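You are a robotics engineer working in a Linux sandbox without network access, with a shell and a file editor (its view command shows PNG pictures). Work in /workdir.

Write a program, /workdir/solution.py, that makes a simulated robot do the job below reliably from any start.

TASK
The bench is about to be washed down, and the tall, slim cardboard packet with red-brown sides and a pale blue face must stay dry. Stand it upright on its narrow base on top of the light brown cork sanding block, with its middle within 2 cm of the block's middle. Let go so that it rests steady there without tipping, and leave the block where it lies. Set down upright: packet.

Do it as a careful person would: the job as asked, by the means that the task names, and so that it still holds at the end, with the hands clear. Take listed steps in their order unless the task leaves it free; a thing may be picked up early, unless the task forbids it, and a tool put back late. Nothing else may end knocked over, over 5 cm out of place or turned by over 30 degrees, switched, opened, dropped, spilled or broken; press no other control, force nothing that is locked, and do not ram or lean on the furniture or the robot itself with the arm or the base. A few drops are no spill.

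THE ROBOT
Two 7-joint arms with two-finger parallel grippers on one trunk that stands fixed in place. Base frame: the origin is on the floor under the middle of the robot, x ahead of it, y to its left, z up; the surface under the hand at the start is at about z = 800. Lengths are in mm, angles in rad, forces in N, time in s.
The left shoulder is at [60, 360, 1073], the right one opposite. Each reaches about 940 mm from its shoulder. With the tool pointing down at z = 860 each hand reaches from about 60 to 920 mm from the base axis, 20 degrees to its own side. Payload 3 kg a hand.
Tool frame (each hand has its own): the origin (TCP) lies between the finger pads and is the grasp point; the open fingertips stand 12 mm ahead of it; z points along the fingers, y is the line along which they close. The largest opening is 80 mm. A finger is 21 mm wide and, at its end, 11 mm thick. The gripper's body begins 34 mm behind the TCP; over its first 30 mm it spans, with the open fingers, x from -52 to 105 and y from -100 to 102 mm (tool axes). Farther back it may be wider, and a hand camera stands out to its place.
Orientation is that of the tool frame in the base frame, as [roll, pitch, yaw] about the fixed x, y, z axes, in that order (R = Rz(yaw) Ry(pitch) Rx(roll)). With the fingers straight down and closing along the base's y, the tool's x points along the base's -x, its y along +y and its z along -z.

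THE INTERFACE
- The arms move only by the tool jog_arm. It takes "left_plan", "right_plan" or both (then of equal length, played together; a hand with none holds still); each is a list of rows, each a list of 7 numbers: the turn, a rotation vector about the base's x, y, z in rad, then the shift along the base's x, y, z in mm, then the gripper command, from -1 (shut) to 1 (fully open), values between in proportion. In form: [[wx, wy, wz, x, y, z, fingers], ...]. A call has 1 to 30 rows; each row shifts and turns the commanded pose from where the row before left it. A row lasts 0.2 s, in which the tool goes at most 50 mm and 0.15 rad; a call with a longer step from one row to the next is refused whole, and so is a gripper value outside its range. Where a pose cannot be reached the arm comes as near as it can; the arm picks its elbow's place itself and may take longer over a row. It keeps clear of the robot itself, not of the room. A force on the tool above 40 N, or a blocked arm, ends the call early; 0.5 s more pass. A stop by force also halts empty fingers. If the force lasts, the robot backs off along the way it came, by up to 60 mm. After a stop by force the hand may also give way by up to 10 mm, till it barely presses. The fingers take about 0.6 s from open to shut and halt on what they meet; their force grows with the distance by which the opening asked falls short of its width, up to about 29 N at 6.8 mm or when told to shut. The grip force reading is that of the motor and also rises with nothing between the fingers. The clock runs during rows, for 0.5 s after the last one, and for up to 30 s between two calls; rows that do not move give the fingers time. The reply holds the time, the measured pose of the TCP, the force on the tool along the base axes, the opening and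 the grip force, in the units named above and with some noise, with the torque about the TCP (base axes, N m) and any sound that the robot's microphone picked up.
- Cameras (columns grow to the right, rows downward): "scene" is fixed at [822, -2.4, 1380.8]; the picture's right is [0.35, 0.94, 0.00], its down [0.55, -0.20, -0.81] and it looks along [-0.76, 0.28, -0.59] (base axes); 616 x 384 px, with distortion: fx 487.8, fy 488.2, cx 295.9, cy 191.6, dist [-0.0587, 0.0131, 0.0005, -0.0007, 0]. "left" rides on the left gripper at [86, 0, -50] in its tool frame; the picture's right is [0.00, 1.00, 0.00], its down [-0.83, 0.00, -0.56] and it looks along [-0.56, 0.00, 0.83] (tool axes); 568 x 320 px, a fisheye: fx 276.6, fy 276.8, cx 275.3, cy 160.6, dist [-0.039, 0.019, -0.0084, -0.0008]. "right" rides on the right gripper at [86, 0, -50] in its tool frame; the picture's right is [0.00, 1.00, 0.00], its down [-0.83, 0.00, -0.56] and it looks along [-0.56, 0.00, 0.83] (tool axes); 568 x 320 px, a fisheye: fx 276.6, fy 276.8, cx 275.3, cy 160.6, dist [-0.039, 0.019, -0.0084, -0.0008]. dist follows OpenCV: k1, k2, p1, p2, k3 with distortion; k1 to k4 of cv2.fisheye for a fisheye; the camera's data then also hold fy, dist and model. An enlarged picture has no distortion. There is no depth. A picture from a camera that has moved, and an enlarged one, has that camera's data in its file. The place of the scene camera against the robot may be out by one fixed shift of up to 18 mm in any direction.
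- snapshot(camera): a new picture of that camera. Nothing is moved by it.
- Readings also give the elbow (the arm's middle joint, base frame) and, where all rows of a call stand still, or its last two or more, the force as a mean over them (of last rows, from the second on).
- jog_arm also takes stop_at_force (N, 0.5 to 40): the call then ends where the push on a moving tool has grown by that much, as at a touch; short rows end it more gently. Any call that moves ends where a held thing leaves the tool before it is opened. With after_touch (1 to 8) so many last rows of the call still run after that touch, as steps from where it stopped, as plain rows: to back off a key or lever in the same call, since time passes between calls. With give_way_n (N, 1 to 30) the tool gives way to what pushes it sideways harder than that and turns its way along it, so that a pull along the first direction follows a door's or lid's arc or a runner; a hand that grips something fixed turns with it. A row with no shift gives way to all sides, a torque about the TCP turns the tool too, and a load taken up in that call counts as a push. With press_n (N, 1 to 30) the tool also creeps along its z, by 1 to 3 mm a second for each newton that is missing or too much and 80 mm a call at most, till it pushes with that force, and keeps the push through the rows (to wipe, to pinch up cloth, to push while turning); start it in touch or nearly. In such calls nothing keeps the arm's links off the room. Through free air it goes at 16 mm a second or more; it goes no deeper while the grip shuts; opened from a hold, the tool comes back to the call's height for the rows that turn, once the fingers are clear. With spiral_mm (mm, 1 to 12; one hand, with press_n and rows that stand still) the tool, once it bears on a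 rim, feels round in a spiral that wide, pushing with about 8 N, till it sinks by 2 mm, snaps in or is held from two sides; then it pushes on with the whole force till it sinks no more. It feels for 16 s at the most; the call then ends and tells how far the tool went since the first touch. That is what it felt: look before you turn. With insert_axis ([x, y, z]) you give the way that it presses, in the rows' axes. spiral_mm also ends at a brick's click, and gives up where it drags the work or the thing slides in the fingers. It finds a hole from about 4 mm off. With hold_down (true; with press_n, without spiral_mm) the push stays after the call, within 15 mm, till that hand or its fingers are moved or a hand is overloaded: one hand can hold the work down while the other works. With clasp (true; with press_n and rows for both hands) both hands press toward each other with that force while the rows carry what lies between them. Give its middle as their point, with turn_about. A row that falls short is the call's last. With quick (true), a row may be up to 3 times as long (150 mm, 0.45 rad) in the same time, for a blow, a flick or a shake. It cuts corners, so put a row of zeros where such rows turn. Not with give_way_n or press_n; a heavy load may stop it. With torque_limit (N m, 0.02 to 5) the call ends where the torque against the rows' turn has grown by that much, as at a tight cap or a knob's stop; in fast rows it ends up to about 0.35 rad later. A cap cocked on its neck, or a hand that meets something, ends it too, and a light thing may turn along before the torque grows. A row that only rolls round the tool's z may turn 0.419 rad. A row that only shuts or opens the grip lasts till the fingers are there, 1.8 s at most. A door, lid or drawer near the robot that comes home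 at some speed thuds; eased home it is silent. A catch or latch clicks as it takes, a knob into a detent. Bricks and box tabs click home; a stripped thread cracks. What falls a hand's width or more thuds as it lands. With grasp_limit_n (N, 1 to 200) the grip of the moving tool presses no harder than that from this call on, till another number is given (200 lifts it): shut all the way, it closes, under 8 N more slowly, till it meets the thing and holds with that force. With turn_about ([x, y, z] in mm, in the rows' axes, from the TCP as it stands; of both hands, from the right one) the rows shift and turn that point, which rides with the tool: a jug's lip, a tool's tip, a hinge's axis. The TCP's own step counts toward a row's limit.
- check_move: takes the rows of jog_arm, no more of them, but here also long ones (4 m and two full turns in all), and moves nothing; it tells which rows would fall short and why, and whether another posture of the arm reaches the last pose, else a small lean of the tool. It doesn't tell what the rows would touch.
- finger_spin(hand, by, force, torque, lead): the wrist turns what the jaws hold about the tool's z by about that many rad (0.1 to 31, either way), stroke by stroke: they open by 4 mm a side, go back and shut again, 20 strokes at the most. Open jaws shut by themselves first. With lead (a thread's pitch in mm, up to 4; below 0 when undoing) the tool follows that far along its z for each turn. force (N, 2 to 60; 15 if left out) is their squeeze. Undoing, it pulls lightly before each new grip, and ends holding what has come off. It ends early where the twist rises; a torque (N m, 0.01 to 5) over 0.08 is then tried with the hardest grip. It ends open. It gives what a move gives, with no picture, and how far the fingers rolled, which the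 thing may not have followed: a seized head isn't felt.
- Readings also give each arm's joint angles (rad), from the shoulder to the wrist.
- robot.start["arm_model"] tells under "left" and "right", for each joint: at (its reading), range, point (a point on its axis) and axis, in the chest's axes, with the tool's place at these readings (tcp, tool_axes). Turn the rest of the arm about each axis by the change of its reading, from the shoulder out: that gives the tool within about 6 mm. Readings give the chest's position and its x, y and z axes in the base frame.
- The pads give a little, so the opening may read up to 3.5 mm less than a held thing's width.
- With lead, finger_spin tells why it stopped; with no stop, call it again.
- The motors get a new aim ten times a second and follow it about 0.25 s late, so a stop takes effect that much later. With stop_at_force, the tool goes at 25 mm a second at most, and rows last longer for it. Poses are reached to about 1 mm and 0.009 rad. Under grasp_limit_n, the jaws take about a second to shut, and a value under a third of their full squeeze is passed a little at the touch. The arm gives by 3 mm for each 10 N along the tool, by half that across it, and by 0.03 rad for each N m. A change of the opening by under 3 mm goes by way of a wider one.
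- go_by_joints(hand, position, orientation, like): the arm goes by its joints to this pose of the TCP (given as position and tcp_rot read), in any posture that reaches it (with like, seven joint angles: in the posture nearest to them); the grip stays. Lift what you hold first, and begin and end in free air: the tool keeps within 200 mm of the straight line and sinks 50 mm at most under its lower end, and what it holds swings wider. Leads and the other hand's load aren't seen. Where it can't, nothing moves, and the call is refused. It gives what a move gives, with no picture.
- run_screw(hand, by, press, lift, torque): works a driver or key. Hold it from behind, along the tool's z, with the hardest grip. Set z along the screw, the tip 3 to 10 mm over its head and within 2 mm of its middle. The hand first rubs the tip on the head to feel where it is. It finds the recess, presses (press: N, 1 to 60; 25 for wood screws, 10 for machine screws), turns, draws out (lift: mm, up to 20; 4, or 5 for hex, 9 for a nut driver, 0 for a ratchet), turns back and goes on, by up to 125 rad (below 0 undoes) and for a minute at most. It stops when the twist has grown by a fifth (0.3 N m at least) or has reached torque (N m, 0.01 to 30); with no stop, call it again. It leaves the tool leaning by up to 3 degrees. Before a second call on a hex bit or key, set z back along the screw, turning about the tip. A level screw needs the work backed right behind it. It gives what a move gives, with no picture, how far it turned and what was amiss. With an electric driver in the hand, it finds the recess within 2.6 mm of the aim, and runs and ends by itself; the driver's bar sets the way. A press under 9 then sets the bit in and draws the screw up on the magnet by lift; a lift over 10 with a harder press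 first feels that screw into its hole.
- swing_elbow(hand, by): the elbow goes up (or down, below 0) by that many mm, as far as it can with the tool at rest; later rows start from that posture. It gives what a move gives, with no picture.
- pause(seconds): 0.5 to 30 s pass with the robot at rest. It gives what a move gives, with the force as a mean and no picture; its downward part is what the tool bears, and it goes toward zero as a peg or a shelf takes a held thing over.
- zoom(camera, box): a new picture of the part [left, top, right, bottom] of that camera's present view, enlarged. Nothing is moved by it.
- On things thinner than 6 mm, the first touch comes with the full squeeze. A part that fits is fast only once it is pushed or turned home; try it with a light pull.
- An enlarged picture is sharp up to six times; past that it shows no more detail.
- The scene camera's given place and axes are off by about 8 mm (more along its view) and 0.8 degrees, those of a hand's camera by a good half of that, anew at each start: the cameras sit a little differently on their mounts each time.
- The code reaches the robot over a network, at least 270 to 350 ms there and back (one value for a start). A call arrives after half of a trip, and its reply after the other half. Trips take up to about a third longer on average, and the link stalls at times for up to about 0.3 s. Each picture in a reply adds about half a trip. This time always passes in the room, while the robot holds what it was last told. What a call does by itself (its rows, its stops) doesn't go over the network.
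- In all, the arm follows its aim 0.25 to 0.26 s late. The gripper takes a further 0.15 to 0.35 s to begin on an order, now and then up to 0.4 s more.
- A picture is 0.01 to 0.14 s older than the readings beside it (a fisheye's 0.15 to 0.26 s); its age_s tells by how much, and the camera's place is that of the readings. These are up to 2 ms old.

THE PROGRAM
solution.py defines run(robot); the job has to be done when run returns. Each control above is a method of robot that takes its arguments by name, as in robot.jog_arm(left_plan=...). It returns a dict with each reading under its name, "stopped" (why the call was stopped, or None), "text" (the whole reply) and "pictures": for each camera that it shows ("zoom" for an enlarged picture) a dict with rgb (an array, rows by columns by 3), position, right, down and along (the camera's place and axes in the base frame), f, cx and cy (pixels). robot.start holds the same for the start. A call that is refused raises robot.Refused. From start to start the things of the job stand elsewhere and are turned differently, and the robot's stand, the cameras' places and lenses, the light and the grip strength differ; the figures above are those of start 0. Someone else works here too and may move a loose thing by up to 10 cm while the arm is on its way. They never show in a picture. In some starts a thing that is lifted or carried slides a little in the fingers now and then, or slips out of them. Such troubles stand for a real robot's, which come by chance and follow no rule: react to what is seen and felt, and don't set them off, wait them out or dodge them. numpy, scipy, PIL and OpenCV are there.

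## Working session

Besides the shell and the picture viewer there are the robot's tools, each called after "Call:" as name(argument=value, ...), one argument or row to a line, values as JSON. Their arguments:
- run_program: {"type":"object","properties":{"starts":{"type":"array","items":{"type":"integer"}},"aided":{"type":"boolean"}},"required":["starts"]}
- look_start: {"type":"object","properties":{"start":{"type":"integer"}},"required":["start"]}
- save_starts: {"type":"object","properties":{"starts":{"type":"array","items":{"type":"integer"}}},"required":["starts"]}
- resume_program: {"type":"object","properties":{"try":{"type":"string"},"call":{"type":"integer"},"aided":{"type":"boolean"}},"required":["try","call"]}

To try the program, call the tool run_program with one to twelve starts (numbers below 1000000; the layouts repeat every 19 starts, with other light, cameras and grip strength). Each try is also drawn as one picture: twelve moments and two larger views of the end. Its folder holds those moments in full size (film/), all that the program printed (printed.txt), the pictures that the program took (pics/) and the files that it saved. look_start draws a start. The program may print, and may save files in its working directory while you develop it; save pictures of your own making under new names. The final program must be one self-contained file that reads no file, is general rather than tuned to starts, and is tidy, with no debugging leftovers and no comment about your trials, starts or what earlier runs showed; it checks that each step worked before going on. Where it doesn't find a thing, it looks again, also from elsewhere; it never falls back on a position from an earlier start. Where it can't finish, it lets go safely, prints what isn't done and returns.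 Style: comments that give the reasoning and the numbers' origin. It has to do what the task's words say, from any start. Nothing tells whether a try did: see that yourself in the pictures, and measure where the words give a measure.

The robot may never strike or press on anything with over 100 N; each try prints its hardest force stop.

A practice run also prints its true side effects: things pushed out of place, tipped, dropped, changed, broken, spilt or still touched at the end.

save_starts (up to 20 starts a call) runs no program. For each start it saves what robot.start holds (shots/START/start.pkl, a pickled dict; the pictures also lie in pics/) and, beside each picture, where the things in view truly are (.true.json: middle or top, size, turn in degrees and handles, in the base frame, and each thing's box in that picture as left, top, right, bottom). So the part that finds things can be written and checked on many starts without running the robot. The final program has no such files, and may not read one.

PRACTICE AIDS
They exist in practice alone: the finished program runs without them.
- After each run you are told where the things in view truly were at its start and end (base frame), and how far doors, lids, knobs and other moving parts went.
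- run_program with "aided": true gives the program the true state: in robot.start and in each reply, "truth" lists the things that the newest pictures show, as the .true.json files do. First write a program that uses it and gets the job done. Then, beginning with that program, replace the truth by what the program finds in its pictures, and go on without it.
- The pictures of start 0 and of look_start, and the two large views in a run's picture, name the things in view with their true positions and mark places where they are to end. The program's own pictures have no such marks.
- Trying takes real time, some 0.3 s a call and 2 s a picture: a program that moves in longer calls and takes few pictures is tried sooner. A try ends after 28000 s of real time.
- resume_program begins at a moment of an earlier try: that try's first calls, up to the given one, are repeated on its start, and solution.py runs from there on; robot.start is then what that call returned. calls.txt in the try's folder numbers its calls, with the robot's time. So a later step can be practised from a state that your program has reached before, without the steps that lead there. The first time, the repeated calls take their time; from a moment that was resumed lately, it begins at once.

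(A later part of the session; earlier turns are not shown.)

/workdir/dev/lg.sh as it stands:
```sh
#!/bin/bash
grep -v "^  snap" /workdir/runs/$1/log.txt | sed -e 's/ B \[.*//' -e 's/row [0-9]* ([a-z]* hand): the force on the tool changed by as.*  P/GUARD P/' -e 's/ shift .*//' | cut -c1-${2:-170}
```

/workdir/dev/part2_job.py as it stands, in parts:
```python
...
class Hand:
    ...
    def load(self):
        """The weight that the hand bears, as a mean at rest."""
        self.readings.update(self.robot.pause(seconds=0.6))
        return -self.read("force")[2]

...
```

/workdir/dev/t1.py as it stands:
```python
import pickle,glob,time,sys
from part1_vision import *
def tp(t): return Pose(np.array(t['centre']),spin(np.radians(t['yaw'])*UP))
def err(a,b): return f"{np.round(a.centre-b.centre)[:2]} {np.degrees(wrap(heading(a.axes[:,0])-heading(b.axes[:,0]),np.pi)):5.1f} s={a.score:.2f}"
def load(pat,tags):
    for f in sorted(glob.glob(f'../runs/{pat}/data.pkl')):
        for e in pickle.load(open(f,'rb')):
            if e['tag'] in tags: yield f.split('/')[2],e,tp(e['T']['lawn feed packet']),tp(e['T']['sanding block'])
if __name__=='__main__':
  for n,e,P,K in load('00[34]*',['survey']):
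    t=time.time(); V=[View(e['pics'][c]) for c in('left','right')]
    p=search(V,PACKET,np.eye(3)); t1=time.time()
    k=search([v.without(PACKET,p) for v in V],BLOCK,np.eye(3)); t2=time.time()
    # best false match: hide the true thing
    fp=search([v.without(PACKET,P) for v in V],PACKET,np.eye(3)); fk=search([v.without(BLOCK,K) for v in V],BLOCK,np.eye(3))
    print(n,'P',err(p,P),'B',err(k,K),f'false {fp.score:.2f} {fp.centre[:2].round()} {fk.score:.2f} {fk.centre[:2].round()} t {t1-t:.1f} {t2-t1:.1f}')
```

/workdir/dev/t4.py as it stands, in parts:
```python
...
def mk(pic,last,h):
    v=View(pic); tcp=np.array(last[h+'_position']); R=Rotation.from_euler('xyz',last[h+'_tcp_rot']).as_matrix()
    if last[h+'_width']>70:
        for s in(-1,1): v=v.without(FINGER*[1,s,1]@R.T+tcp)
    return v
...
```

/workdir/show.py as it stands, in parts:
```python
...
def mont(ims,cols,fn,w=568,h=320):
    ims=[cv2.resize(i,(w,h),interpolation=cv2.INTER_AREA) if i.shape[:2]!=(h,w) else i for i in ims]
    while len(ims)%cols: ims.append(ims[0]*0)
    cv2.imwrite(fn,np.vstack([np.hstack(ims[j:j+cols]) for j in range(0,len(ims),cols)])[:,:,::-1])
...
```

Call:
run_program(
  starts=[101,102,103,104,105,106,107,108,109,110],
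)

```text
start 101: the program ran to its end; ended at 128 s after 55 calls; force stops 0; side effects: none; picture: runs/011_start101/film.png
truly, at the start (base frame, mm): lawn feed packet middle [384.0, 225.0, 931.0], turned -9.0 degrees; sanding block middle [468.0, -263.0, 815.0], turned -119.0 degrees; measuring tape middle [763.0, 96.0, 817.0], slid to 50.0 (shut 0.0, open 50.0); measuring tape middle [781.0, 142.0, 817.0], slid to 50.0 (shut 0.0, open 50.0); measuring tape middle [745.0, 49.0, 817.0], slid to 50.0 (shut 0.0, open 50.0); measuring tape middle [799.0, 189.0, 817.0], slid to 44.0 (shut 0.0, open 50.0); measuring tape hook middle [720.0, -9.0, 817.0], slid to 50.0 (shut 0.0, open 50.0); tape measure middle [842.0, 226.0, 817.0], turned -111.0 degrees; eraser middle [630.0, 425.0, 806.0], turned -155.0 degrees
truly, at the end (base frame, mm): lawn feed packet middle [467.0, -265.0, 961.0], turned 61.0 degrees; sanding block middle [468.0, -263.0, 815.0], turned -119.0 degrees
truly, parts that move: measuring tape slides from 0 (shut) to 50 (open) mm: 50 at the start, 44 to 50 on the way, 50 at the end; measuring tape hook slides from 0 (shut) to 50 (open) mm: 50 at the start, 50 to 50 on the way, 50 at the end; spray bottle trigger turns from 0 (shut) to 20 (open) degrees: -0 at the start, -0 to -0 on the way, -0 at the end
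Setback: the packet slipped out of the fingers.
Done: the packet stands on the block, 2 mm from its middle.

start 102: the program ran to its end; ended at 76 s after 31 calls; force stops 0; side effects: none; picture: runs/011_start102/film.png
truly, at the start (base frame, mm): lawn feed packet middle [416.0, 218.0, 931.0], turned -94.0 degrees; sanding block middle [455.0, -192.0, 815.0], turned -148.0 degrees; eraser middle [671.0, 375.0, 806.0], turned -155.0 degrees; sponge middle [551.0, 490.0, 816.0]; measuring tape hook middle [720.0, -59.0, 817.0], slid to 50.0 (shut 0.0, open 50.0); pencil middle [746.0, 425.0, 804.0], turned 172.0 degrees; paint brush middle [721.0, 490.0, 808.0], turned 4.0 degrees; spray bottle middle [541.0, 665.0, 935.0], turned -80.0 degrees; beeswax block middle [661.0, 575.0, 811.0], turned -168.0 degrees; measuring tape middle [799.0, 139.0, 817.0], slid to 44.0 (shut 0.0, open 50.0); measuring tape middle [745.0, -1.0, 817.0], slid to 50.0 (shut 0.0, open 50.0); measuring tape middle [781.0, 92.0, 817.0], slid to 50.0 (shut 0.0, open 50.0); tape measure middle [842.0, 176.0, 817.0], turned -111.0 degrees
truly, at the end (base frame, mm): lawn feed packet middle [455.0, -192.0, 961.0], turned -147.0 degrees; sanding block middle [455.0, -192.0, 815.0], turned -148.0 degrees
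truly, parts that move: measuring tape hook slides from 0 (shut) to 50 (open) mm: 50 at the start, 50 to 50 on the way, 50 at the end; measuring tape slides from 0 (shut) to 50 (open) mm: 44 at the start, 44 to 50 on the way, 50 at the end
Done: the packet stands on the block, 2 mm from its middle.

start 103: the program ran to its end; ended at 161 s after 72 calls; force stops 0; side effects: none; picture: runs/011_start103/film.png
truly, at the start (base frame, mm): lawn feed packet middle [351.0, 92.0, 931.0], turned -24.0 degrees; sanding block middle [415.0, -193.0, 815.0], turned 119.0 degrees
truly, at the end (base frame, mm): lawn feed packet middle [351.0, 92.0, 931.0], turned -24.0 degrees; sanding block middle [415.0, -193.0, 815.0], turned 119.0 degrees; spray bottle trigger middle [546.0, 802.0, 1025.0], turned to -0.0 degrees (shut 0.0, open 20.0)
truly, parts that move: spray bottle trigger turns from 0 (shut) to 20 (open) degrees: -0 at the start, -0 to -0 on the way, -0 at the end
Setback: the packet is not where it was.
Setback: the packet is not where it was.
Setback: the packet is not where it was.
Setback: the packet is not where it was.
Setback: the packet is not where it was.
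Setback: the packet is not where it was.
Setback: the packet is not where it was.
Setback: the packet is not where it was.
Not done: the packet is not known to stand on the block (the packet is not where it was).

start 104: the program ran to its end; ended at 79 s after 35 calls; force stops 0; side effects: none; picture: runs/011_start104/film.png
truly, at the start (base frame, mm): lawn feed packet middle [394.0, 55.0, 931.0], turned -71.0 degrees; sanding block middle [479.0, -145.0, 815.0], turned 70.0 degrees; measuring tape middle [745.0, 49.0, 817.0], slid to 50.0 (shut 0.0, open 50.0); measuring tape middle [763.0, 96.0, 817.0], slid to 50.0 (shut 0.0, open 50.0); measuring tape hook middle [720.0, -9.0, 817.0], slid to 50.0 (shut 0.0, open 50.0); measuring tape middle [781.0, 143.0, 817.0], slid to 50.0 (shut 0.0, open 50.0); measuring tape middle [799.0, 189.0, 817.0], slid to 44.0 (shut 0.0, open 50.0); tape measure middle [842.0, 227.0, 817.0], turned -111.0 degrees; eraser middle [682.0, 425.0, 806.0], turned -155.0 degrees
truly, at the end (base frame, mm): lawn feed packet middle [477.0, -149.0, 961.0], turned -111.0 degrees; sanding block middle [479.0, -145.0, 815.0], turned 70.0 degrees
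truly, parts that move: measuring tape slides from 0 (shut) to 50 (open) mm: 50 at the start, 44 to 50 on the way, 50 at the end; measuring tape hook slides from 0 (shut) to 50 (open) mm: 50 at the start, 50 to 50 on the way, 50 at the end; spray bottle trigger turns from 0 (shut) to 20 (open) degrees: -0 at the start, -0 to -0 on the way, -0 at the end
Done: the packet stands on the block, 1 mm from its middle.

start 105: the program ran to its end; ended at 127 s after 58 calls; force stops 0; side effects: none; picture: runs/011_start105/film.png
truly, at the start (base frame, mm): lawn feed packet middle [314.0, 111.0, 931.0], turned 104.0 degrees; sanding block middle [300.0, -40.0, 815.0], turned 25.0 degrees; eraser middle [613.0, 375.0, 806.0], turned -155.0 degrees; measuring tape hook middle [720.0, -59.0, 817.0], slid to 50.0 (shut 0.0, open 50.0); sponge middle [493.0, 490.0, 816.0]; pencil middle [688.0, 425.0, 804.0], turned 172.0 degrees; measuring tape middle [745.0, -1.0, 817.0], slid to 50.0 (shut 0.0, open 50.0); measuring tape middle [799.0, 139.0, 817.0], slid to 44.0 (shut 0.0, open 50.0); measuring tape middle [781.0, 92.0, 817.0], slid to 50.0 (shut 0.0, open 50.0); measuring tape middle [763.0, 46.0, 817.0], slid to 50.0 (shut 0.0, open 50.0); paint brush middle [663.0, 490.0, 808.0], turned 4.0 degrees; tape measure middle [842.0, 176.0, 817.0], turned -111.0 degrees
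truly, at the end (base frame, mm): lawn feed packet middle [296.0, -42.0, 961.0], turned 24.0 degrees; sanding block middle [300.0, -40.0, 815.0], turned 25.0 degrees
truly, parts that move: measuring tape hook slides from 0 (shut) to 50 (open) mm: 50 at the start, 50 to 50 on the way, 50 at the end; measuring tape slides from 0 (shut) to 50 (open) mm: 50 at the start, 44 to 50 on the way, 50 at the end; spray bottle trigger turns from 0 (shut) to 20 (open) degrees: -0 at the start, -0 to -0 on the way, -0 at the end
Setback: the packet has slid too far down in the fingers.
Done: the packet stands on the block, 5 mm from its middle.

start 106: the program ran to its end; ended at 83 s after 36 calls; force stops 0; side effects: none; picture: runs/011_start106/film.png
truly, at the start (base frame, mm): lawn feed packet middle [487.0, 335.0, 931.0], turned -168.0 degrees; sanding block middle [365.0, -16.0, 815.0], turned -40.0 degrees; spray bottle trigger middle [513.0, 802.0, 1025.0], turned to -0.0 degrees (shut 0.0, open 20.0); sponge middle [540.0, 590.0, 816.0]; spray bottle middle [520.0, 765.0, 935.0], turned -80.0 degrees; measuring tape hook middle [720.0, 41.0, 817.0], slid to 50.0 (shut 0.0, open 50.0); eraser middle [660.0, 475.0, 806.0], turned -155.0 degrees; measuring tape middle [745.0, 99.0, 817.0], slid to 50.0 (shut 0.0, open 50.0); beeswax block middle [650.0, 675.0, 811.0], turned -168.0 degrees; measuring tape middle [763.0, 146.0, 817.0], slid to 50.0 (shut 0.0, open 50.0); paint brush middle [710.0, 590.0, 808.0], turned 4.0 degrees; glue bottle middle [630.0, 785.0, 887.0], turned -170.0 degrees; pencil middle [735.0, 525.0, 804.0], turned 172.0 degrees; measuring tape middle [781.0, 193.0, 817.0], slid to 50.0 (shut 0.0, open 50.0)
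truly, at the end (base frame, mm): lawn feed packet middle [359.0, -18.0, 961.0], turned 138.0 degrees; sanding block middle [365.0, -16.0, 815.0], turned -40.0 degrees
truly, parts that move: spray bottle trigger turns from 0 (shut) to 20 (open) degrees: -0 at the start, -0 to -0 on the way, -0 at the end; measuring tape hook slides from 0 (shut) to 50 (open) mm: 50 at the start, 50 to 50 on the way, 50 at the end; measuring tape slides from 0 (shut) to 50 (open) mm: 50 at the start, 44 to 50 on the way, 50 at the end
Done: the packet stands on the block, 7 mm from its middle.

start 107: the program ran to its end; ended at 178 s after 82 calls; force stops 0; side effects: none; picture: runs/011_start107/film.png
truly, at the start (base frame, mm): lawn feed packet middle [401.0, 9.0, 931.0], turned 71.0 degrees; sanding block middle [477.0, -253.0, 815.0], turned -132.0 degrees
truly, at the end (base frame, mm): lawn feed packet middle [476.0, -254.0, 961.0], turned 48.0 degrees; sanding block middle [477.0, -253.0, 815.0], turned -132.0 degrees
truly, parts that move: spray bottle trigger turns from 0 (shut) to 20 (open) degrees: -0 at the start, -0 to -0 on the way, -0 at the end; measuring tape hook slides from 0 (shut) to 50 (open) mm: 50 at the start, 50 to 50 on the way, 50 at the end; measuring tape slides from 0 (shut) to 50 (open) mm: 50 at the start, 50 to 50 on the way, 50 at the end
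Setback: the packet has slid too far down in the fingers.
Setback: the packet has slid too far down in the fingers.
Done: the packet stands on the block, 6 mm from its middle.

start 108: the program ran to its end; ended at 71 s after 30 calls; force stops 0; side effects: none; picture: runs/011_start108/film.png
truly, at the start (base frame, mm): lawn feed packet middle [329.0, -100.0, 931.0], turned -56.0 degrees; sanding block middle [320.0, -4.0, 815.0], turned -10.0 degrees; measuring tape middle [749.0, 139.0, 817.0], slid to 44.0 (shut 0.0, open 50.0); measuring tape middle [731.0, 92.0, 817.0], slid to 50.0 (shut 0.0, open 50.0); measuring tape middle [713.0, 46.0, 817.0], slid to 50.0 (shut 0.0, open 50.0); measuring tape hook middle [670.0, -59.0, 817.0], slid to 50.0 (shut 0.0, open 50.0); tape measure middle [792.0, 176.0, 817.0], turned -111.0 degrees; measuring tape middle [695.0, -1.0, 817.0], slid to 50.0 (shut 0.0, open 50.0); tape release button middle [819.0, 153.0, 817.0], slid to -0.0 (shut 0.0, open 3.0); eraser middle [639.0, 375.0, 806.0], turned -155.0 degrees
truly, at the end (base frame, mm): lawn feed packet middle [319.0, -6.0, 961.0], turned -9.0 degrees; sanding block middle [320.0, -4.0, 815.0], turned -10.0 degrees
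truly, parts that move: measuring tape slides from 0 (shut) to 50 (open) mm: 44 at the start, 44 to 50 on the way, 50 at the end; measuring tape hook slides from 0 (shut) to 50 (open) mm: 50 at the start, 50 to 50 on the way, 50 at the end; tape release button slides from 0 (shut) to 3 (open) mm: -0 at the start, -0 to -0 on the way, -0 at the end
Done: the packet stands on the block, 6 mm from its middle.

start 109: the program ran to its end; ended at 74 s after 34 calls; force stops 0; side effects: none; picture: runs/011_start109/film.png
truly, at the start (base frame, mm): lawn feed packet middle [491.0, 197.0, 931.0], turned -164.0 degrees; sanding block middle [404.0, -93.0, 815.0], turned -58.0 degrees; measuring tape hook middle [720.0, -9.0, 817.0], slid to 50.0 (shut 0.0, open 50.0); eraser middle [648.0, 425.0, 806.0], turned -155.0 degrees; sponge middle [528.0, 540.0, 816.0]; measuring tape middle [745.0, 49.0, 817.0], slid to 50.0 (shut 0.0, open 50.0); twisted wire middle [900.0, -195.0, 840.0]; spray bottle trigger middle [511.0, 751.0, 1025.0], turned to -0.0 degrees (shut 0.0, open 20.0); pencil middle [723.0, 475.0, 804.0], turned 172.0 degrees
truly, at the end (base frame, mm): lawn feed packet middle [404.0, -91.0, 961.0], turned 121.0 degrees; sanding block middle [404.0, -93.0, 815.0], turned -58.0 degrees
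truly, parts that move: measuring tape hook slides from 0 (shut) to 50 (open) mm: 50 at the start, 50 to 50 on the way, 50 at the end; measuring tape slides from 0 (shut) to 50 (open) mm: 50 at the start, 44 to 50 on the way, 50 at the end; spray bottle trigger turns from 0 (shut) to 20 (open) degrees: -0 at the start, -0 to -0 on the way, -0 at the end; tape release button slides from 0 (shut) to 3 (open) mm: -0 at the start, -0 to -0 on the way, -0 at the end
Done: the packet stands on the block, 8 mm from its middle.

start 110: the program ran to its end; ended at 74 s after 33 calls; force stops 0; side effects: none; picture: runs/011_start110/film.png
truly, at the start (base frame, mm): lawn feed packet middle [291.0, 58.0, 931.0], turned -118.0 degrees; sanding block middle [454.0, -44.0, 815.0], turned 92.0 degrees; measuring tape middle [781.0, 193.0, 817.0], slid to 50.0 (shut 0.0, open 50.0); measuring tape middle [799.0, 239.0, 817.0], slid to 44.0 (shut 0.0, open 50.0); measuring tape middle [763.0, 146.0, 817.0], slid to 50.0 (shut 0.0, open 50.0); eraser middle [668.0, 475.0, 806.0], turned -155.0 degrees; measuring tape middle [745.0, 99.0, 817.0], slid to 50.0 (shut 0.0, open 50.0); tape measure middle [842.0, 277.0, 817.0], turned -111.0 degrees; measuring tape hook middle [720.0, 41.0, 817.0], slid to 50.0 (shut 0.0, open 50.0); tape release button middle [869.0, 254.0, 817.0], slid to -0.0 (shut 0.0, open 3.0); pencil middle [743.0, 525.0, 804.0], turned 172.0 degrees; sponge middle [548.0, 590.0, 816.0]
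truly, at the end (base frame, mm): lawn feed packet middle [455.0, -45.0, 961.0], turned -88.0 degrees; sanding block middle [454.0, -44.0, 815.0], turned 92.0 degrees
truly, parts that move: measuring tape slides from 0 (shut) to 50 (open) mm: 50 at the start, 44 to 50 on the way, 50 at the end; measuring tape hook slides from 0 (shut) to 50 (open) mm: 50 at the start, 50 to 50 on the way, 50 at the end; tape release button slides from 0 (shut) to 3 (open) mm: -0 at the start, -0 to -0 on the way, -0 at the end; spray bottle trigger turns from 0 (shut) to 20 (open) degrees: -0 at the start, -0 to -0 on the way, -0 at the end
Done: the packet stands on the block, 3 mm from its middle.
```

```bash
cd /workdir; dev/lg.sh 011_start103 130 | sed -n '1,12p'; for s in 101 102 104 105 106 107 108 109 110; do echo $s $(grep -E "find_standing" runs/011_start$s/log.txt | sed 's/.*s=\([0-9.]*\).*/\1/') B $(grep -E "find_block: True" runs/011_start$s/log.txt | sed 's/.*s=\([0-9.]*\).*/\1/'); done; cat > dev/t6.py <<'EOF'
from t4 import *
from t2 import draw
sys.path.insert(0,'..'); from show import mont
ims=[]
for a in sys.argv[1:]:
  r,ids=a.split(':'); S=pickle.load(open(f'../runs/{r}/shots.pkl','rb'))
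  for i in map(int,ids.split(',')):
    e=S[i]; v=mk(e['pic'],e['last'],e['cam']); ims+= [e['pic']['rgb'],(v.kind*255*v.usable[...,None]).astype(np.uint8)]
mont(ims,2,'../pics/show.png')
EOF
cd dev; python3 t6.py 011_start103:0,1,2
```

```text
2.9 survey/post/turn_toward l [339.0, 259.3, 1369.6] F[0.0, -0.5, 0.8] w79.9   
5.6 survey/post/turn_toward r [339.8, -259.9, 1368.2] F[1.2, -1.0, 0.9] w79.7   
    find_standing: [345.  94. 931.] yaw 156 tilt 0.0 s=0.89 (0.8s)
    find_block: True [ 410. -197.  815.] yaw 122 tilt 0.0 s=0.79 (0.9s)
11.5 employ/post/turn_toward l [341.4, 563.1, 1299.7] F[-0.4, 0.1, -0.3] w79.9   
15.1 pick/turn_toward r [345.2, 92.5, 1122.2] F[0.0, 0.4, 0.5] w79.7   
    find_standing: [358.  91. 931.] yaw 158 tilt 0.0 s=0.66 (0.4s)
>>> Setback: the packet is not where it was.
18.1 recover/rise r [345.4, 93.2, 1168.6] F[-0.5, -0.9, -1.0] w79.7   
19.4 recover/set_fingers r [345.4, 93.2, 1168.5] F[0.1, -0.4, 0.4] w79.7   
23.0 survey/post/turn_toward r [339.5, -259.5, 1369.9] F[0.0, 0.0, -0.1] w79.7   
26.1 survey/post/turn_toward l [338.0, 258.4, 1370.5] F[-0.5, -0.8, -0.1] w79.9   
101 0.93 0.96 0.97 0.87 0.98 0.98 0.92 B 0.93 0.89 0.92 0.88 0.93 0.93 0.96 0.88
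102 0.91 0.97 0.90 B 0.92 0.90 0.93 0.96
104 0.93 0.95 0.95 0.94 B 0.97 0.94 0.95 0.96 0.95
105 0.95 0.91 0.92 0.94 0.97 0.96 0.91 B 0.96 0.96 0.92 0.91 0.95
106 0.91 0.93 0.94 0.88 B 0.95 0.97 0.93 0.86
107 0.92 0.95 0.96 0.92 0.95 0.94 0.93 0.95 0.96 0.89 B 0.95 0.96 0.95 0.93 0.94 0.92
108 0.91 0.98 0.91 B 0.91 0.97 0.95 0.97 0.95
109 0.88 0.97 0.96 0.93 B 0.96 0.97 0.95 0.96 0.96 0.94
110 0.93 0.85 0.86 0.94 B 0.96 0.93 0.92 0.95 0.94
```

View /workdir/pics/show.png

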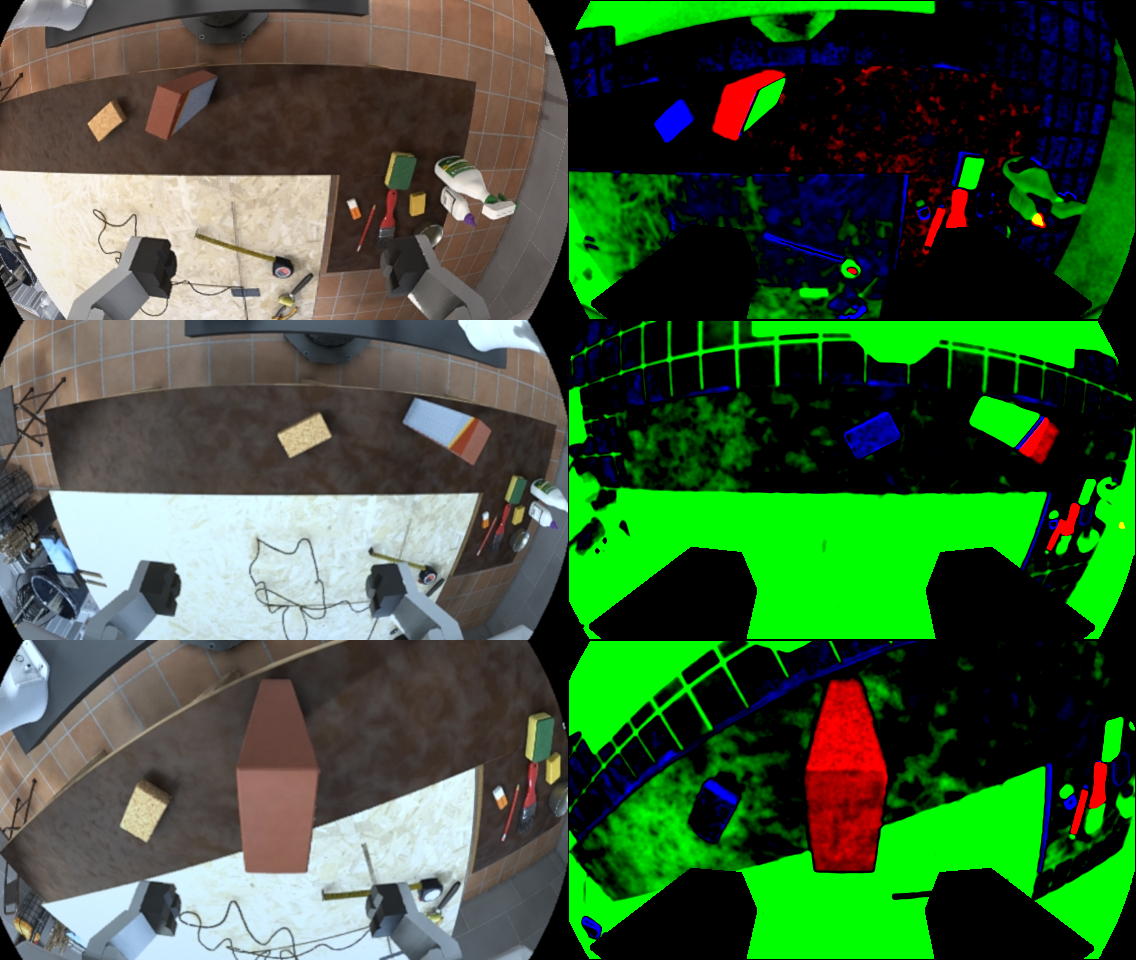

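```bash
cd /workdir/dev; ls; wc -l part*.py; cat part0_head.py part1_vision.py
```

```text
build.sh
ed.py
lg.sh
off.npy
old1.py
old2.py
part0_head.py
part1_vision.py
part2_job.py
part3_dev.py
part4_topple.py
sh.py
t1.py
t2.out
t2.py
t3.py
t4.py
t5.py
t6.py
t7.py
t8.py
t9.py
    8 part0_head.py
  278 part1_vision.py
  623 part2_job.py
   54 part3_dev.py
   20 part4_topple.py
  983 total
"""Stand the tall packet upright on the middle of the cork block.

Both things are found by fitting boxes of their size to the hand cameras' pictures. The
packet is gripped at its top, so that it hangs straight, carried low, lined up with the
block in one and the same picture and lowered till the block bears it. Every step is
checked; after a setback (a slip, a moved thing, a fall) the robot looks again and goes
on from what it sees. Lengths are in mm, angles in rad, forces in N.
"""
import copy
import itertools
from collections import namedtuple

import cv2
import numpy as np
from scipy.spatial.transform import Rotation

# ---------------------------------------------------------------- the things

BENCH = 800.0                                 # height of the bench top (robot's data)
PACKET_SIZE = np.array([75.0, 40.0, 262.0])   # measured: width, thickness, height
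BLOCK_SIZE = np.array([110.0, 62.0, 30.0])    # measured: length, width, height
RED_BAND = 60.0          # the top of each blue face is red for about this length
BLOCK_TOP = BENCH + BLOCK_SIZE[2]
# Searched area, x then y: all of the bench that a hand can reach from above.
AREA = ((160.0, 830.0), (-650.0, 650.0))

UP = np.array([0.0, 0.0, 1.0])
RED, BLUE, CORK = range(3)
# A box's own axes are x along its width or length, y across it, z toward its top.
STANDING = np.eye(3)
ON_FACE = np.array([[0.0, 0, 1], [1, 0, 0], [0, 1, 0]])
ON_SIDE = np.array([[0.0, 0, 1], [0, -1, 0], [1, 0, 0]])

# A thing's middle, its axes (as columns) and how well the pictures agree, 0 to 1.
Pose = namedtuple("Pose", "centre axes score", defaults=[0.0])


def spin(vector):
    """Rotation matrix (or matrices) of rotation vector(s)."""
    return Rotation.from_rotvec(vector).as_matrix()


def heading(vector):
    return np.arctan2(vector[1], vector[0])


def wrap(angle, period=2 * np.pi):
    return (angle + period / 2) % period - period / 2


def base_of(packet):
    return packet.centre - packet.axes[:, 2] * PACKET.half[2]


def tilt_of(packet):
    return np.arccos(min(packet.axes[2, 2], 1.0))


def upper_face(packet):
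    """For a lying packet: the direction, in its own axes, of the face that is on top."""
    rise = packet.axes[2] * [1, 1, 0]
    return np.sign(rise) * (np.arange(3) == np.abs(rise).argmax())


def best_of(poses):
    return max(poses, key=lambda pose: pose.score)


def ramp(value, low, high):
    return np.clip((value - low) / (high - low), 0.0, 1.0)


class Box:
    """A cuboid as sample points on its edges and on its coloured faces."""

    def __init__(self, size, colours, colour_at):
        self.half, self.colours = size / 2, colours
        self.corners = np.array(list(itertools.product((-1, 1), repeat=3))) * self.half
        edges, faces = [], []
        for axis in range(3):
            a, b = (axis + 1) % 3, (axis + 2) % 3
            # A long edge gets more points toward the top, which is nearest the cameras.
            count, power = (18, 1.5) if size[axis] > 150 else (10, 1.0)
            for sa, sb, i in itertools.product((0, 1), (0, 1), range(count)):
                outward = np.zeros(3)
                outward[[a, b]] = 2 * sa - 1, 2 * sb - 1
                point = outward * self.half
                point[axis] = (0.5 - ((i + 0.5) / count) ** power) * size[axis]
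                edges.append((point, outward, a + 3 * sa, b + 3 * sb))
            steps = [np.linspace(-0.85, 0.85, 7) if size[k] > 150 else (-0.5, 0, 0.5)
                     for k in (a, b)]
            for side, p, q in itertools.product((0, 1), *steps):
                point = np.zeros(3)
                point[[axis, a, b]] = 2 * side - 1, p, q
                point *= self.half
                faces.append((point, axis + 3 * side, colour_at(axis, point)))
        # Faces are numbered -x, -y, -z, +x, +y, +z.
        self.edge_points, self.outward, self.face_a, self.face_b = map(np.array, zip(*edges))
        self.face_points, self.face, self.face_colour = map(np.array, zip(*faces))

    def points_at(self, pose):
        return np.vstack([self.corners, self.edge_points]) @ pose.axes.T + pose.centre


PACKET = Box(PACKET_SIZE, [RED, BLUE], lambda axis, point: (
    BLUE if axis == 1 and point[2] < PACKET_SIZE[2] / 2 - RED_BAND else RED))
BLOCK = Box(BLOCK_SIZE, [CORK], lambda axis, point: CORK)


# -------------------------------------------------------------------- seeing

class View:
    """One picture of a hand camera, turned into maps of redness, blueness, corkness."""

    def __init__(self, picture, shift=0.0):
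        self.picture = picture
        self.eye = np.array(picture["position"], float) + shift
        self.axes = np.array([picture[k] for k in ("right", "down", "along")], float)
        rgb = cv2.GaussianBlur(picture["rgb"].astype(np.float32), (0, 0), 1.0)
        # Colour ratios don't change with shade. Typical (ln R/G, ln G/B): red-brown
        # (0.50, 0.21), pale blue (-0.05, -0.10), cork (0.24, 0.35), bench and floor
        # (0.25, 0.16), plywood (0.04, 0.09). Lamps shift them mostly along (0.6, 1).
        log = np.log(rgb + 4)
        rg, gb = log[..., 0] - log[..., 1], log[..., 1] - log[..., 2]
        red, blue, cork = rg - 0.6 * gb, -(rg + gb), gb - 0.6 * rg
        # "tint" is scaled so that the step to the likest background is about 1;
        # "kind" says how surely a pixel has that colour. Green (ln R/G near 0),
        # yellow (ln G/B over 0.6) and the dark bench are no cork.
        self.tint = np.dstack([red / 0.15, blue / 0.3, cork / 0.14])
        self.kind = np.dstack([
            ramp(red, 0.21, 0.31), ramp(blue, -0.15, 0.0),
            ramp(cork, 0.05, 0.13) * ramp(rg, 0.04, 0.12) * ramp(gb, 0.7, 0.55)
            * ramp(rgb[..., 0], 50, 90)])
        # The fisheye's black corners and the picture's rim tell nothing.
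        self.usable = cv2.erode((rgb.max(2) > 6).astype(np.uint8), np.ones((3, 3)),
                                borderValue=0)

    def project(self, points):
        """Pixel of each base-frame point (OpenCV's fisheye model)."""
        p, k = self.picture, self.picture["dist"]
        x, y, z = self.axes @ (points - self.eye).T
        radius = np.hypot(x, y) + 1e-9
        angle = np.minimum(np.arctan2(radius, z), 1.5)   # the lens model folds back later
        a2 = angle * angle
        scale = angle * (1 + a2 * (k[0] + a2 * (k[1] + a2 * (k[2] + a2 * k[3])))) / radius
        return np.column_stack([p["f"] * x * scale + p["cx"], p["fy"] * y * scale + p["cy"]])

    def sample(self, points, *layers):
        """Whether each point is in sight, and each layer's interpolated value there."""
        pixels = self.project(points)
        rows, columns = self.usable.shape
        pixels = np.clip(pixels, 0, [columns - 1.001, rows - 1.001])
        x, y = pixels.astype(int).T
        fx, fy = (pixels % 1).T[..., None]
        values = [(m[y, x] * (1 - fx) + m[y, x + 1] * fx) * (1 - fy)
                  + (m[y + 1, x] * (1 - fx) + m[y + 1, x + 1] * fx) * fy for m in layers]
        return (self.usable[y, x] & self.usable[y + 1, x + 1]) > 0, *values

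    def without(self, points):
        """This view with what the hull of these points hides marked as out of sight."""
        hidden = np.zeros_like(self.usable)
        cv2.fillConvexPoly(hidden, cv2.convexHull(self.project(points).astype(np.int32)), 1)
        other = copy.copy(self)
        other.usable = self.usable & (1 - cv2.dilate(hidden, np.ones((5, 5))))
        return other

    def agreement(self, box, centres, axes, margin, pixels=1.0):
        """For many poses: how well the picture shows the box there, and how much of it.

        The score has two parts: just inside the outline the box's colour is stronger than
        just outside it (margin mm each way, so many pixels at least), and the faces turned
        to the camera have their colours. Points out of sight are left out of it.
        """
        def mean(pose_of, value, weight):
            total = np.bincount(pose_of, weight * value, len(centres))
            return total / (np.bincount(pose_of, weight, len(centres)) + 1e-9)

        eye = np.einsum("nij,ni->nj", axes, self.eye - centres)
        facing = (np.hstack([-eye, eye]) - np.tile(box.half, 2)) \
            / np.linalg.norm(eye, axis=1, keepdims=True)

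        # An edge is on the outline where just one of its two faces is turned to the camera.
        n, m = np.nonzero((facing[:, box.face_a] > 0) != (facing[:, box.face_b] > 0))
        points = np.einsum("nij,nj->ni", axes[n], box.edge_points[m]) + centres[n]
        pixel = np.linalg.norm(points - self.eye, axis=1, keepdims=True) / self.picture["f"]
        step = np.einsum("nij,nj->ni", axes[n], box.outward[m]) * np.maximum(margin, pixels * pixel)
        seen_in, inner, kind = self.sample(points - step, self.tint, self.kind)
        seen_out, outer = self.sample(points + step, self.tint)
        contrast = np.tanh(1.5 * np.maximum(inner - outer, 0)) * (0.3 + 0.7 * kind)
        outline = mean(n, contrast[:, box.colours].max(1), seen_in & seen_out)
        sight = mean(n, seen_in & seen_out, np.ones(len(n)))

        n, m = np.nonzero(facing[:, box.face] > 0)
        points = np.einsum("nij,nj->ni", axes[n], box.face_points[m]) + centres[n]
        seen, kind = self.sample(points, self.kind)
        faces = mean(n, kind[np.arange(len(m)), box.face_colour[m]], seen * facing[n, box.face[m]])
        return 0.6 * outline + 0.4 * faces, sight


def pooled(agreements, need):
    """One score from several pictures' (score, share in sight).

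    need is how many whole sights of the thing are wanted; what lacks counts as a poor match.
    """
    scores, sights = np.swapaxes(agreements, 0, 1)
    lack = np.maximum(need - sights.sum(0), 0.0)
    return ((scores * sights).sum(0) + 0.3 * lack) / (sights.sum(0) + lack)


def refine(view, box, pose, shift, turn, pivot):
    """Best pose near the given one in one picture, by repeated sampling round the best tenth.

    shift (mm) and turn (rad) give the spread along and about the box's own axes; a zero
    holds that freedom fixed. Turns are about the pivot, a point in the box's axes.
    """
    random = np.random.default_rng(0)
    spread = np.r_[shift, turn].astype(float)
    mean, cover = np.zeros(6), np.eye(6)

    def poses(steps):
        axes = pose.axes @ spin(steps[:, 3:] * spread[3:])
        centres = pose.centre + (pivot + steps[:, :3] * spread[:3]) @ pose.axes.T - axes @ pivot
        return centres, axes

    # The margin narrows with the spread, from a wide catch to a sharp fit.
    for margin in np.geomspace(min(8.0, max(shift)), 0.7, 12):
        steps = random.multivariate_normal(mean, cover, 160)
        # A slight pull to the given pose settles what the picture leaves open.
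        merit = view.agreement(box, *poses(steps), margin)[0] - 0.001 * (steps ** 2).sum(1)
        best = steps[np.argsort(merit)[-16:]]
        cover = 0.35 * cover + 0.65 * (best - mean).T @ (best - mean) / len(best)
        mean = best.mean(0)
    return poses(mean[None])


def fit(views, box, pose, shift, turn, need, pivot=np.zeros(3)):
    """Best pose near the given one, with the score of all the pictures together.

    Each picture is fitted by itself, since the cameras' mounting errors make them
    disagree by some millimetres; the one that shows the box best gives the pose.
    """
    fits = [refine(view, box, pose, shift, turn, pivot) for view in views]
    agreements = np.array([view.agreement(box, *one, 3.0, 3.0) for view, one in zip(views, fits)])
    centres, axes = fits[np.argmax(agreements[:, 0] ** 4 * agreements[:, 1])]
    return Pose(centres[0], axes[0], pooled(agreements, need)[0])


def search(views, box, rest, floor=BENCH, near=None, within=0.0):
    """Best pose of the box resting on a level surface, in the whole area or near a point.

    rest holds the box's axes for one heading; all headings are tried.
    """
    # In one picture a lying packet can pass for a standing one, so two have to agree.
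    need = 0.7 * min(len(views), 2)
    limits = AREA if near is None else [(c - within, c + within + 1) for c in near[:2]]
    vertical = np.abs(rest[2]).round()
    height = vertical @ box.half
    grid = np.array(list(itertools.product(*(np.arange(*span, 10.0) for span in limits),
                                           [floor + height])))
    # Only places whose top has the right colour in most pictures that show it are tried.
    top_colour = box.face_colour[box.face == vertical.argmax()][0]
    votes = np.zeros(len(grid))
    for view in views:
        seen, kind = view.sample(grid + height * UP, view.kind)
        votes += seen * np.where(kind[:, top_colour] > 0.4, 1, -1)
    places = grid[votes > 0]
    best = Pose(grid[0], rest, 0.0)
    if not len(places):
        return best
    # Standing, the box looks the same after half a turn; lying, its red end matters.
    headings = np.arange(0, np.pi, np.pi / 10) if vertical[2] else np.arange(0, 6.28, np.pi / 18)
    centres = np.repeat(places, len(headings), axis=0)
    axes = np.tile(spin(headings[:, None] * UP) @ rest, (len(places), 1, 1))
    scores = np.concatenate([
        pooled([view.agreement(box, centres[i:i + 4000], axes[i:i + 4000], 8.0) for view in views],
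               need) for i in range(0, len(centres), 4000)])
    # The three best distinct places get a close fit.
    least = 0.75 * scores.max()
    for _ in range(3):
        i = scores.argmax()
        if scores[i] <= least:
            break
        best = best_of([best, fit(views, box, Pose(centres[i], axes[i]),
                                  7 * (1 - vertical), 0.15 * vertical, need)])
        scores[np.linalg.norm(centres - centres[i], axis=1) < 25] = 0
    return best
```

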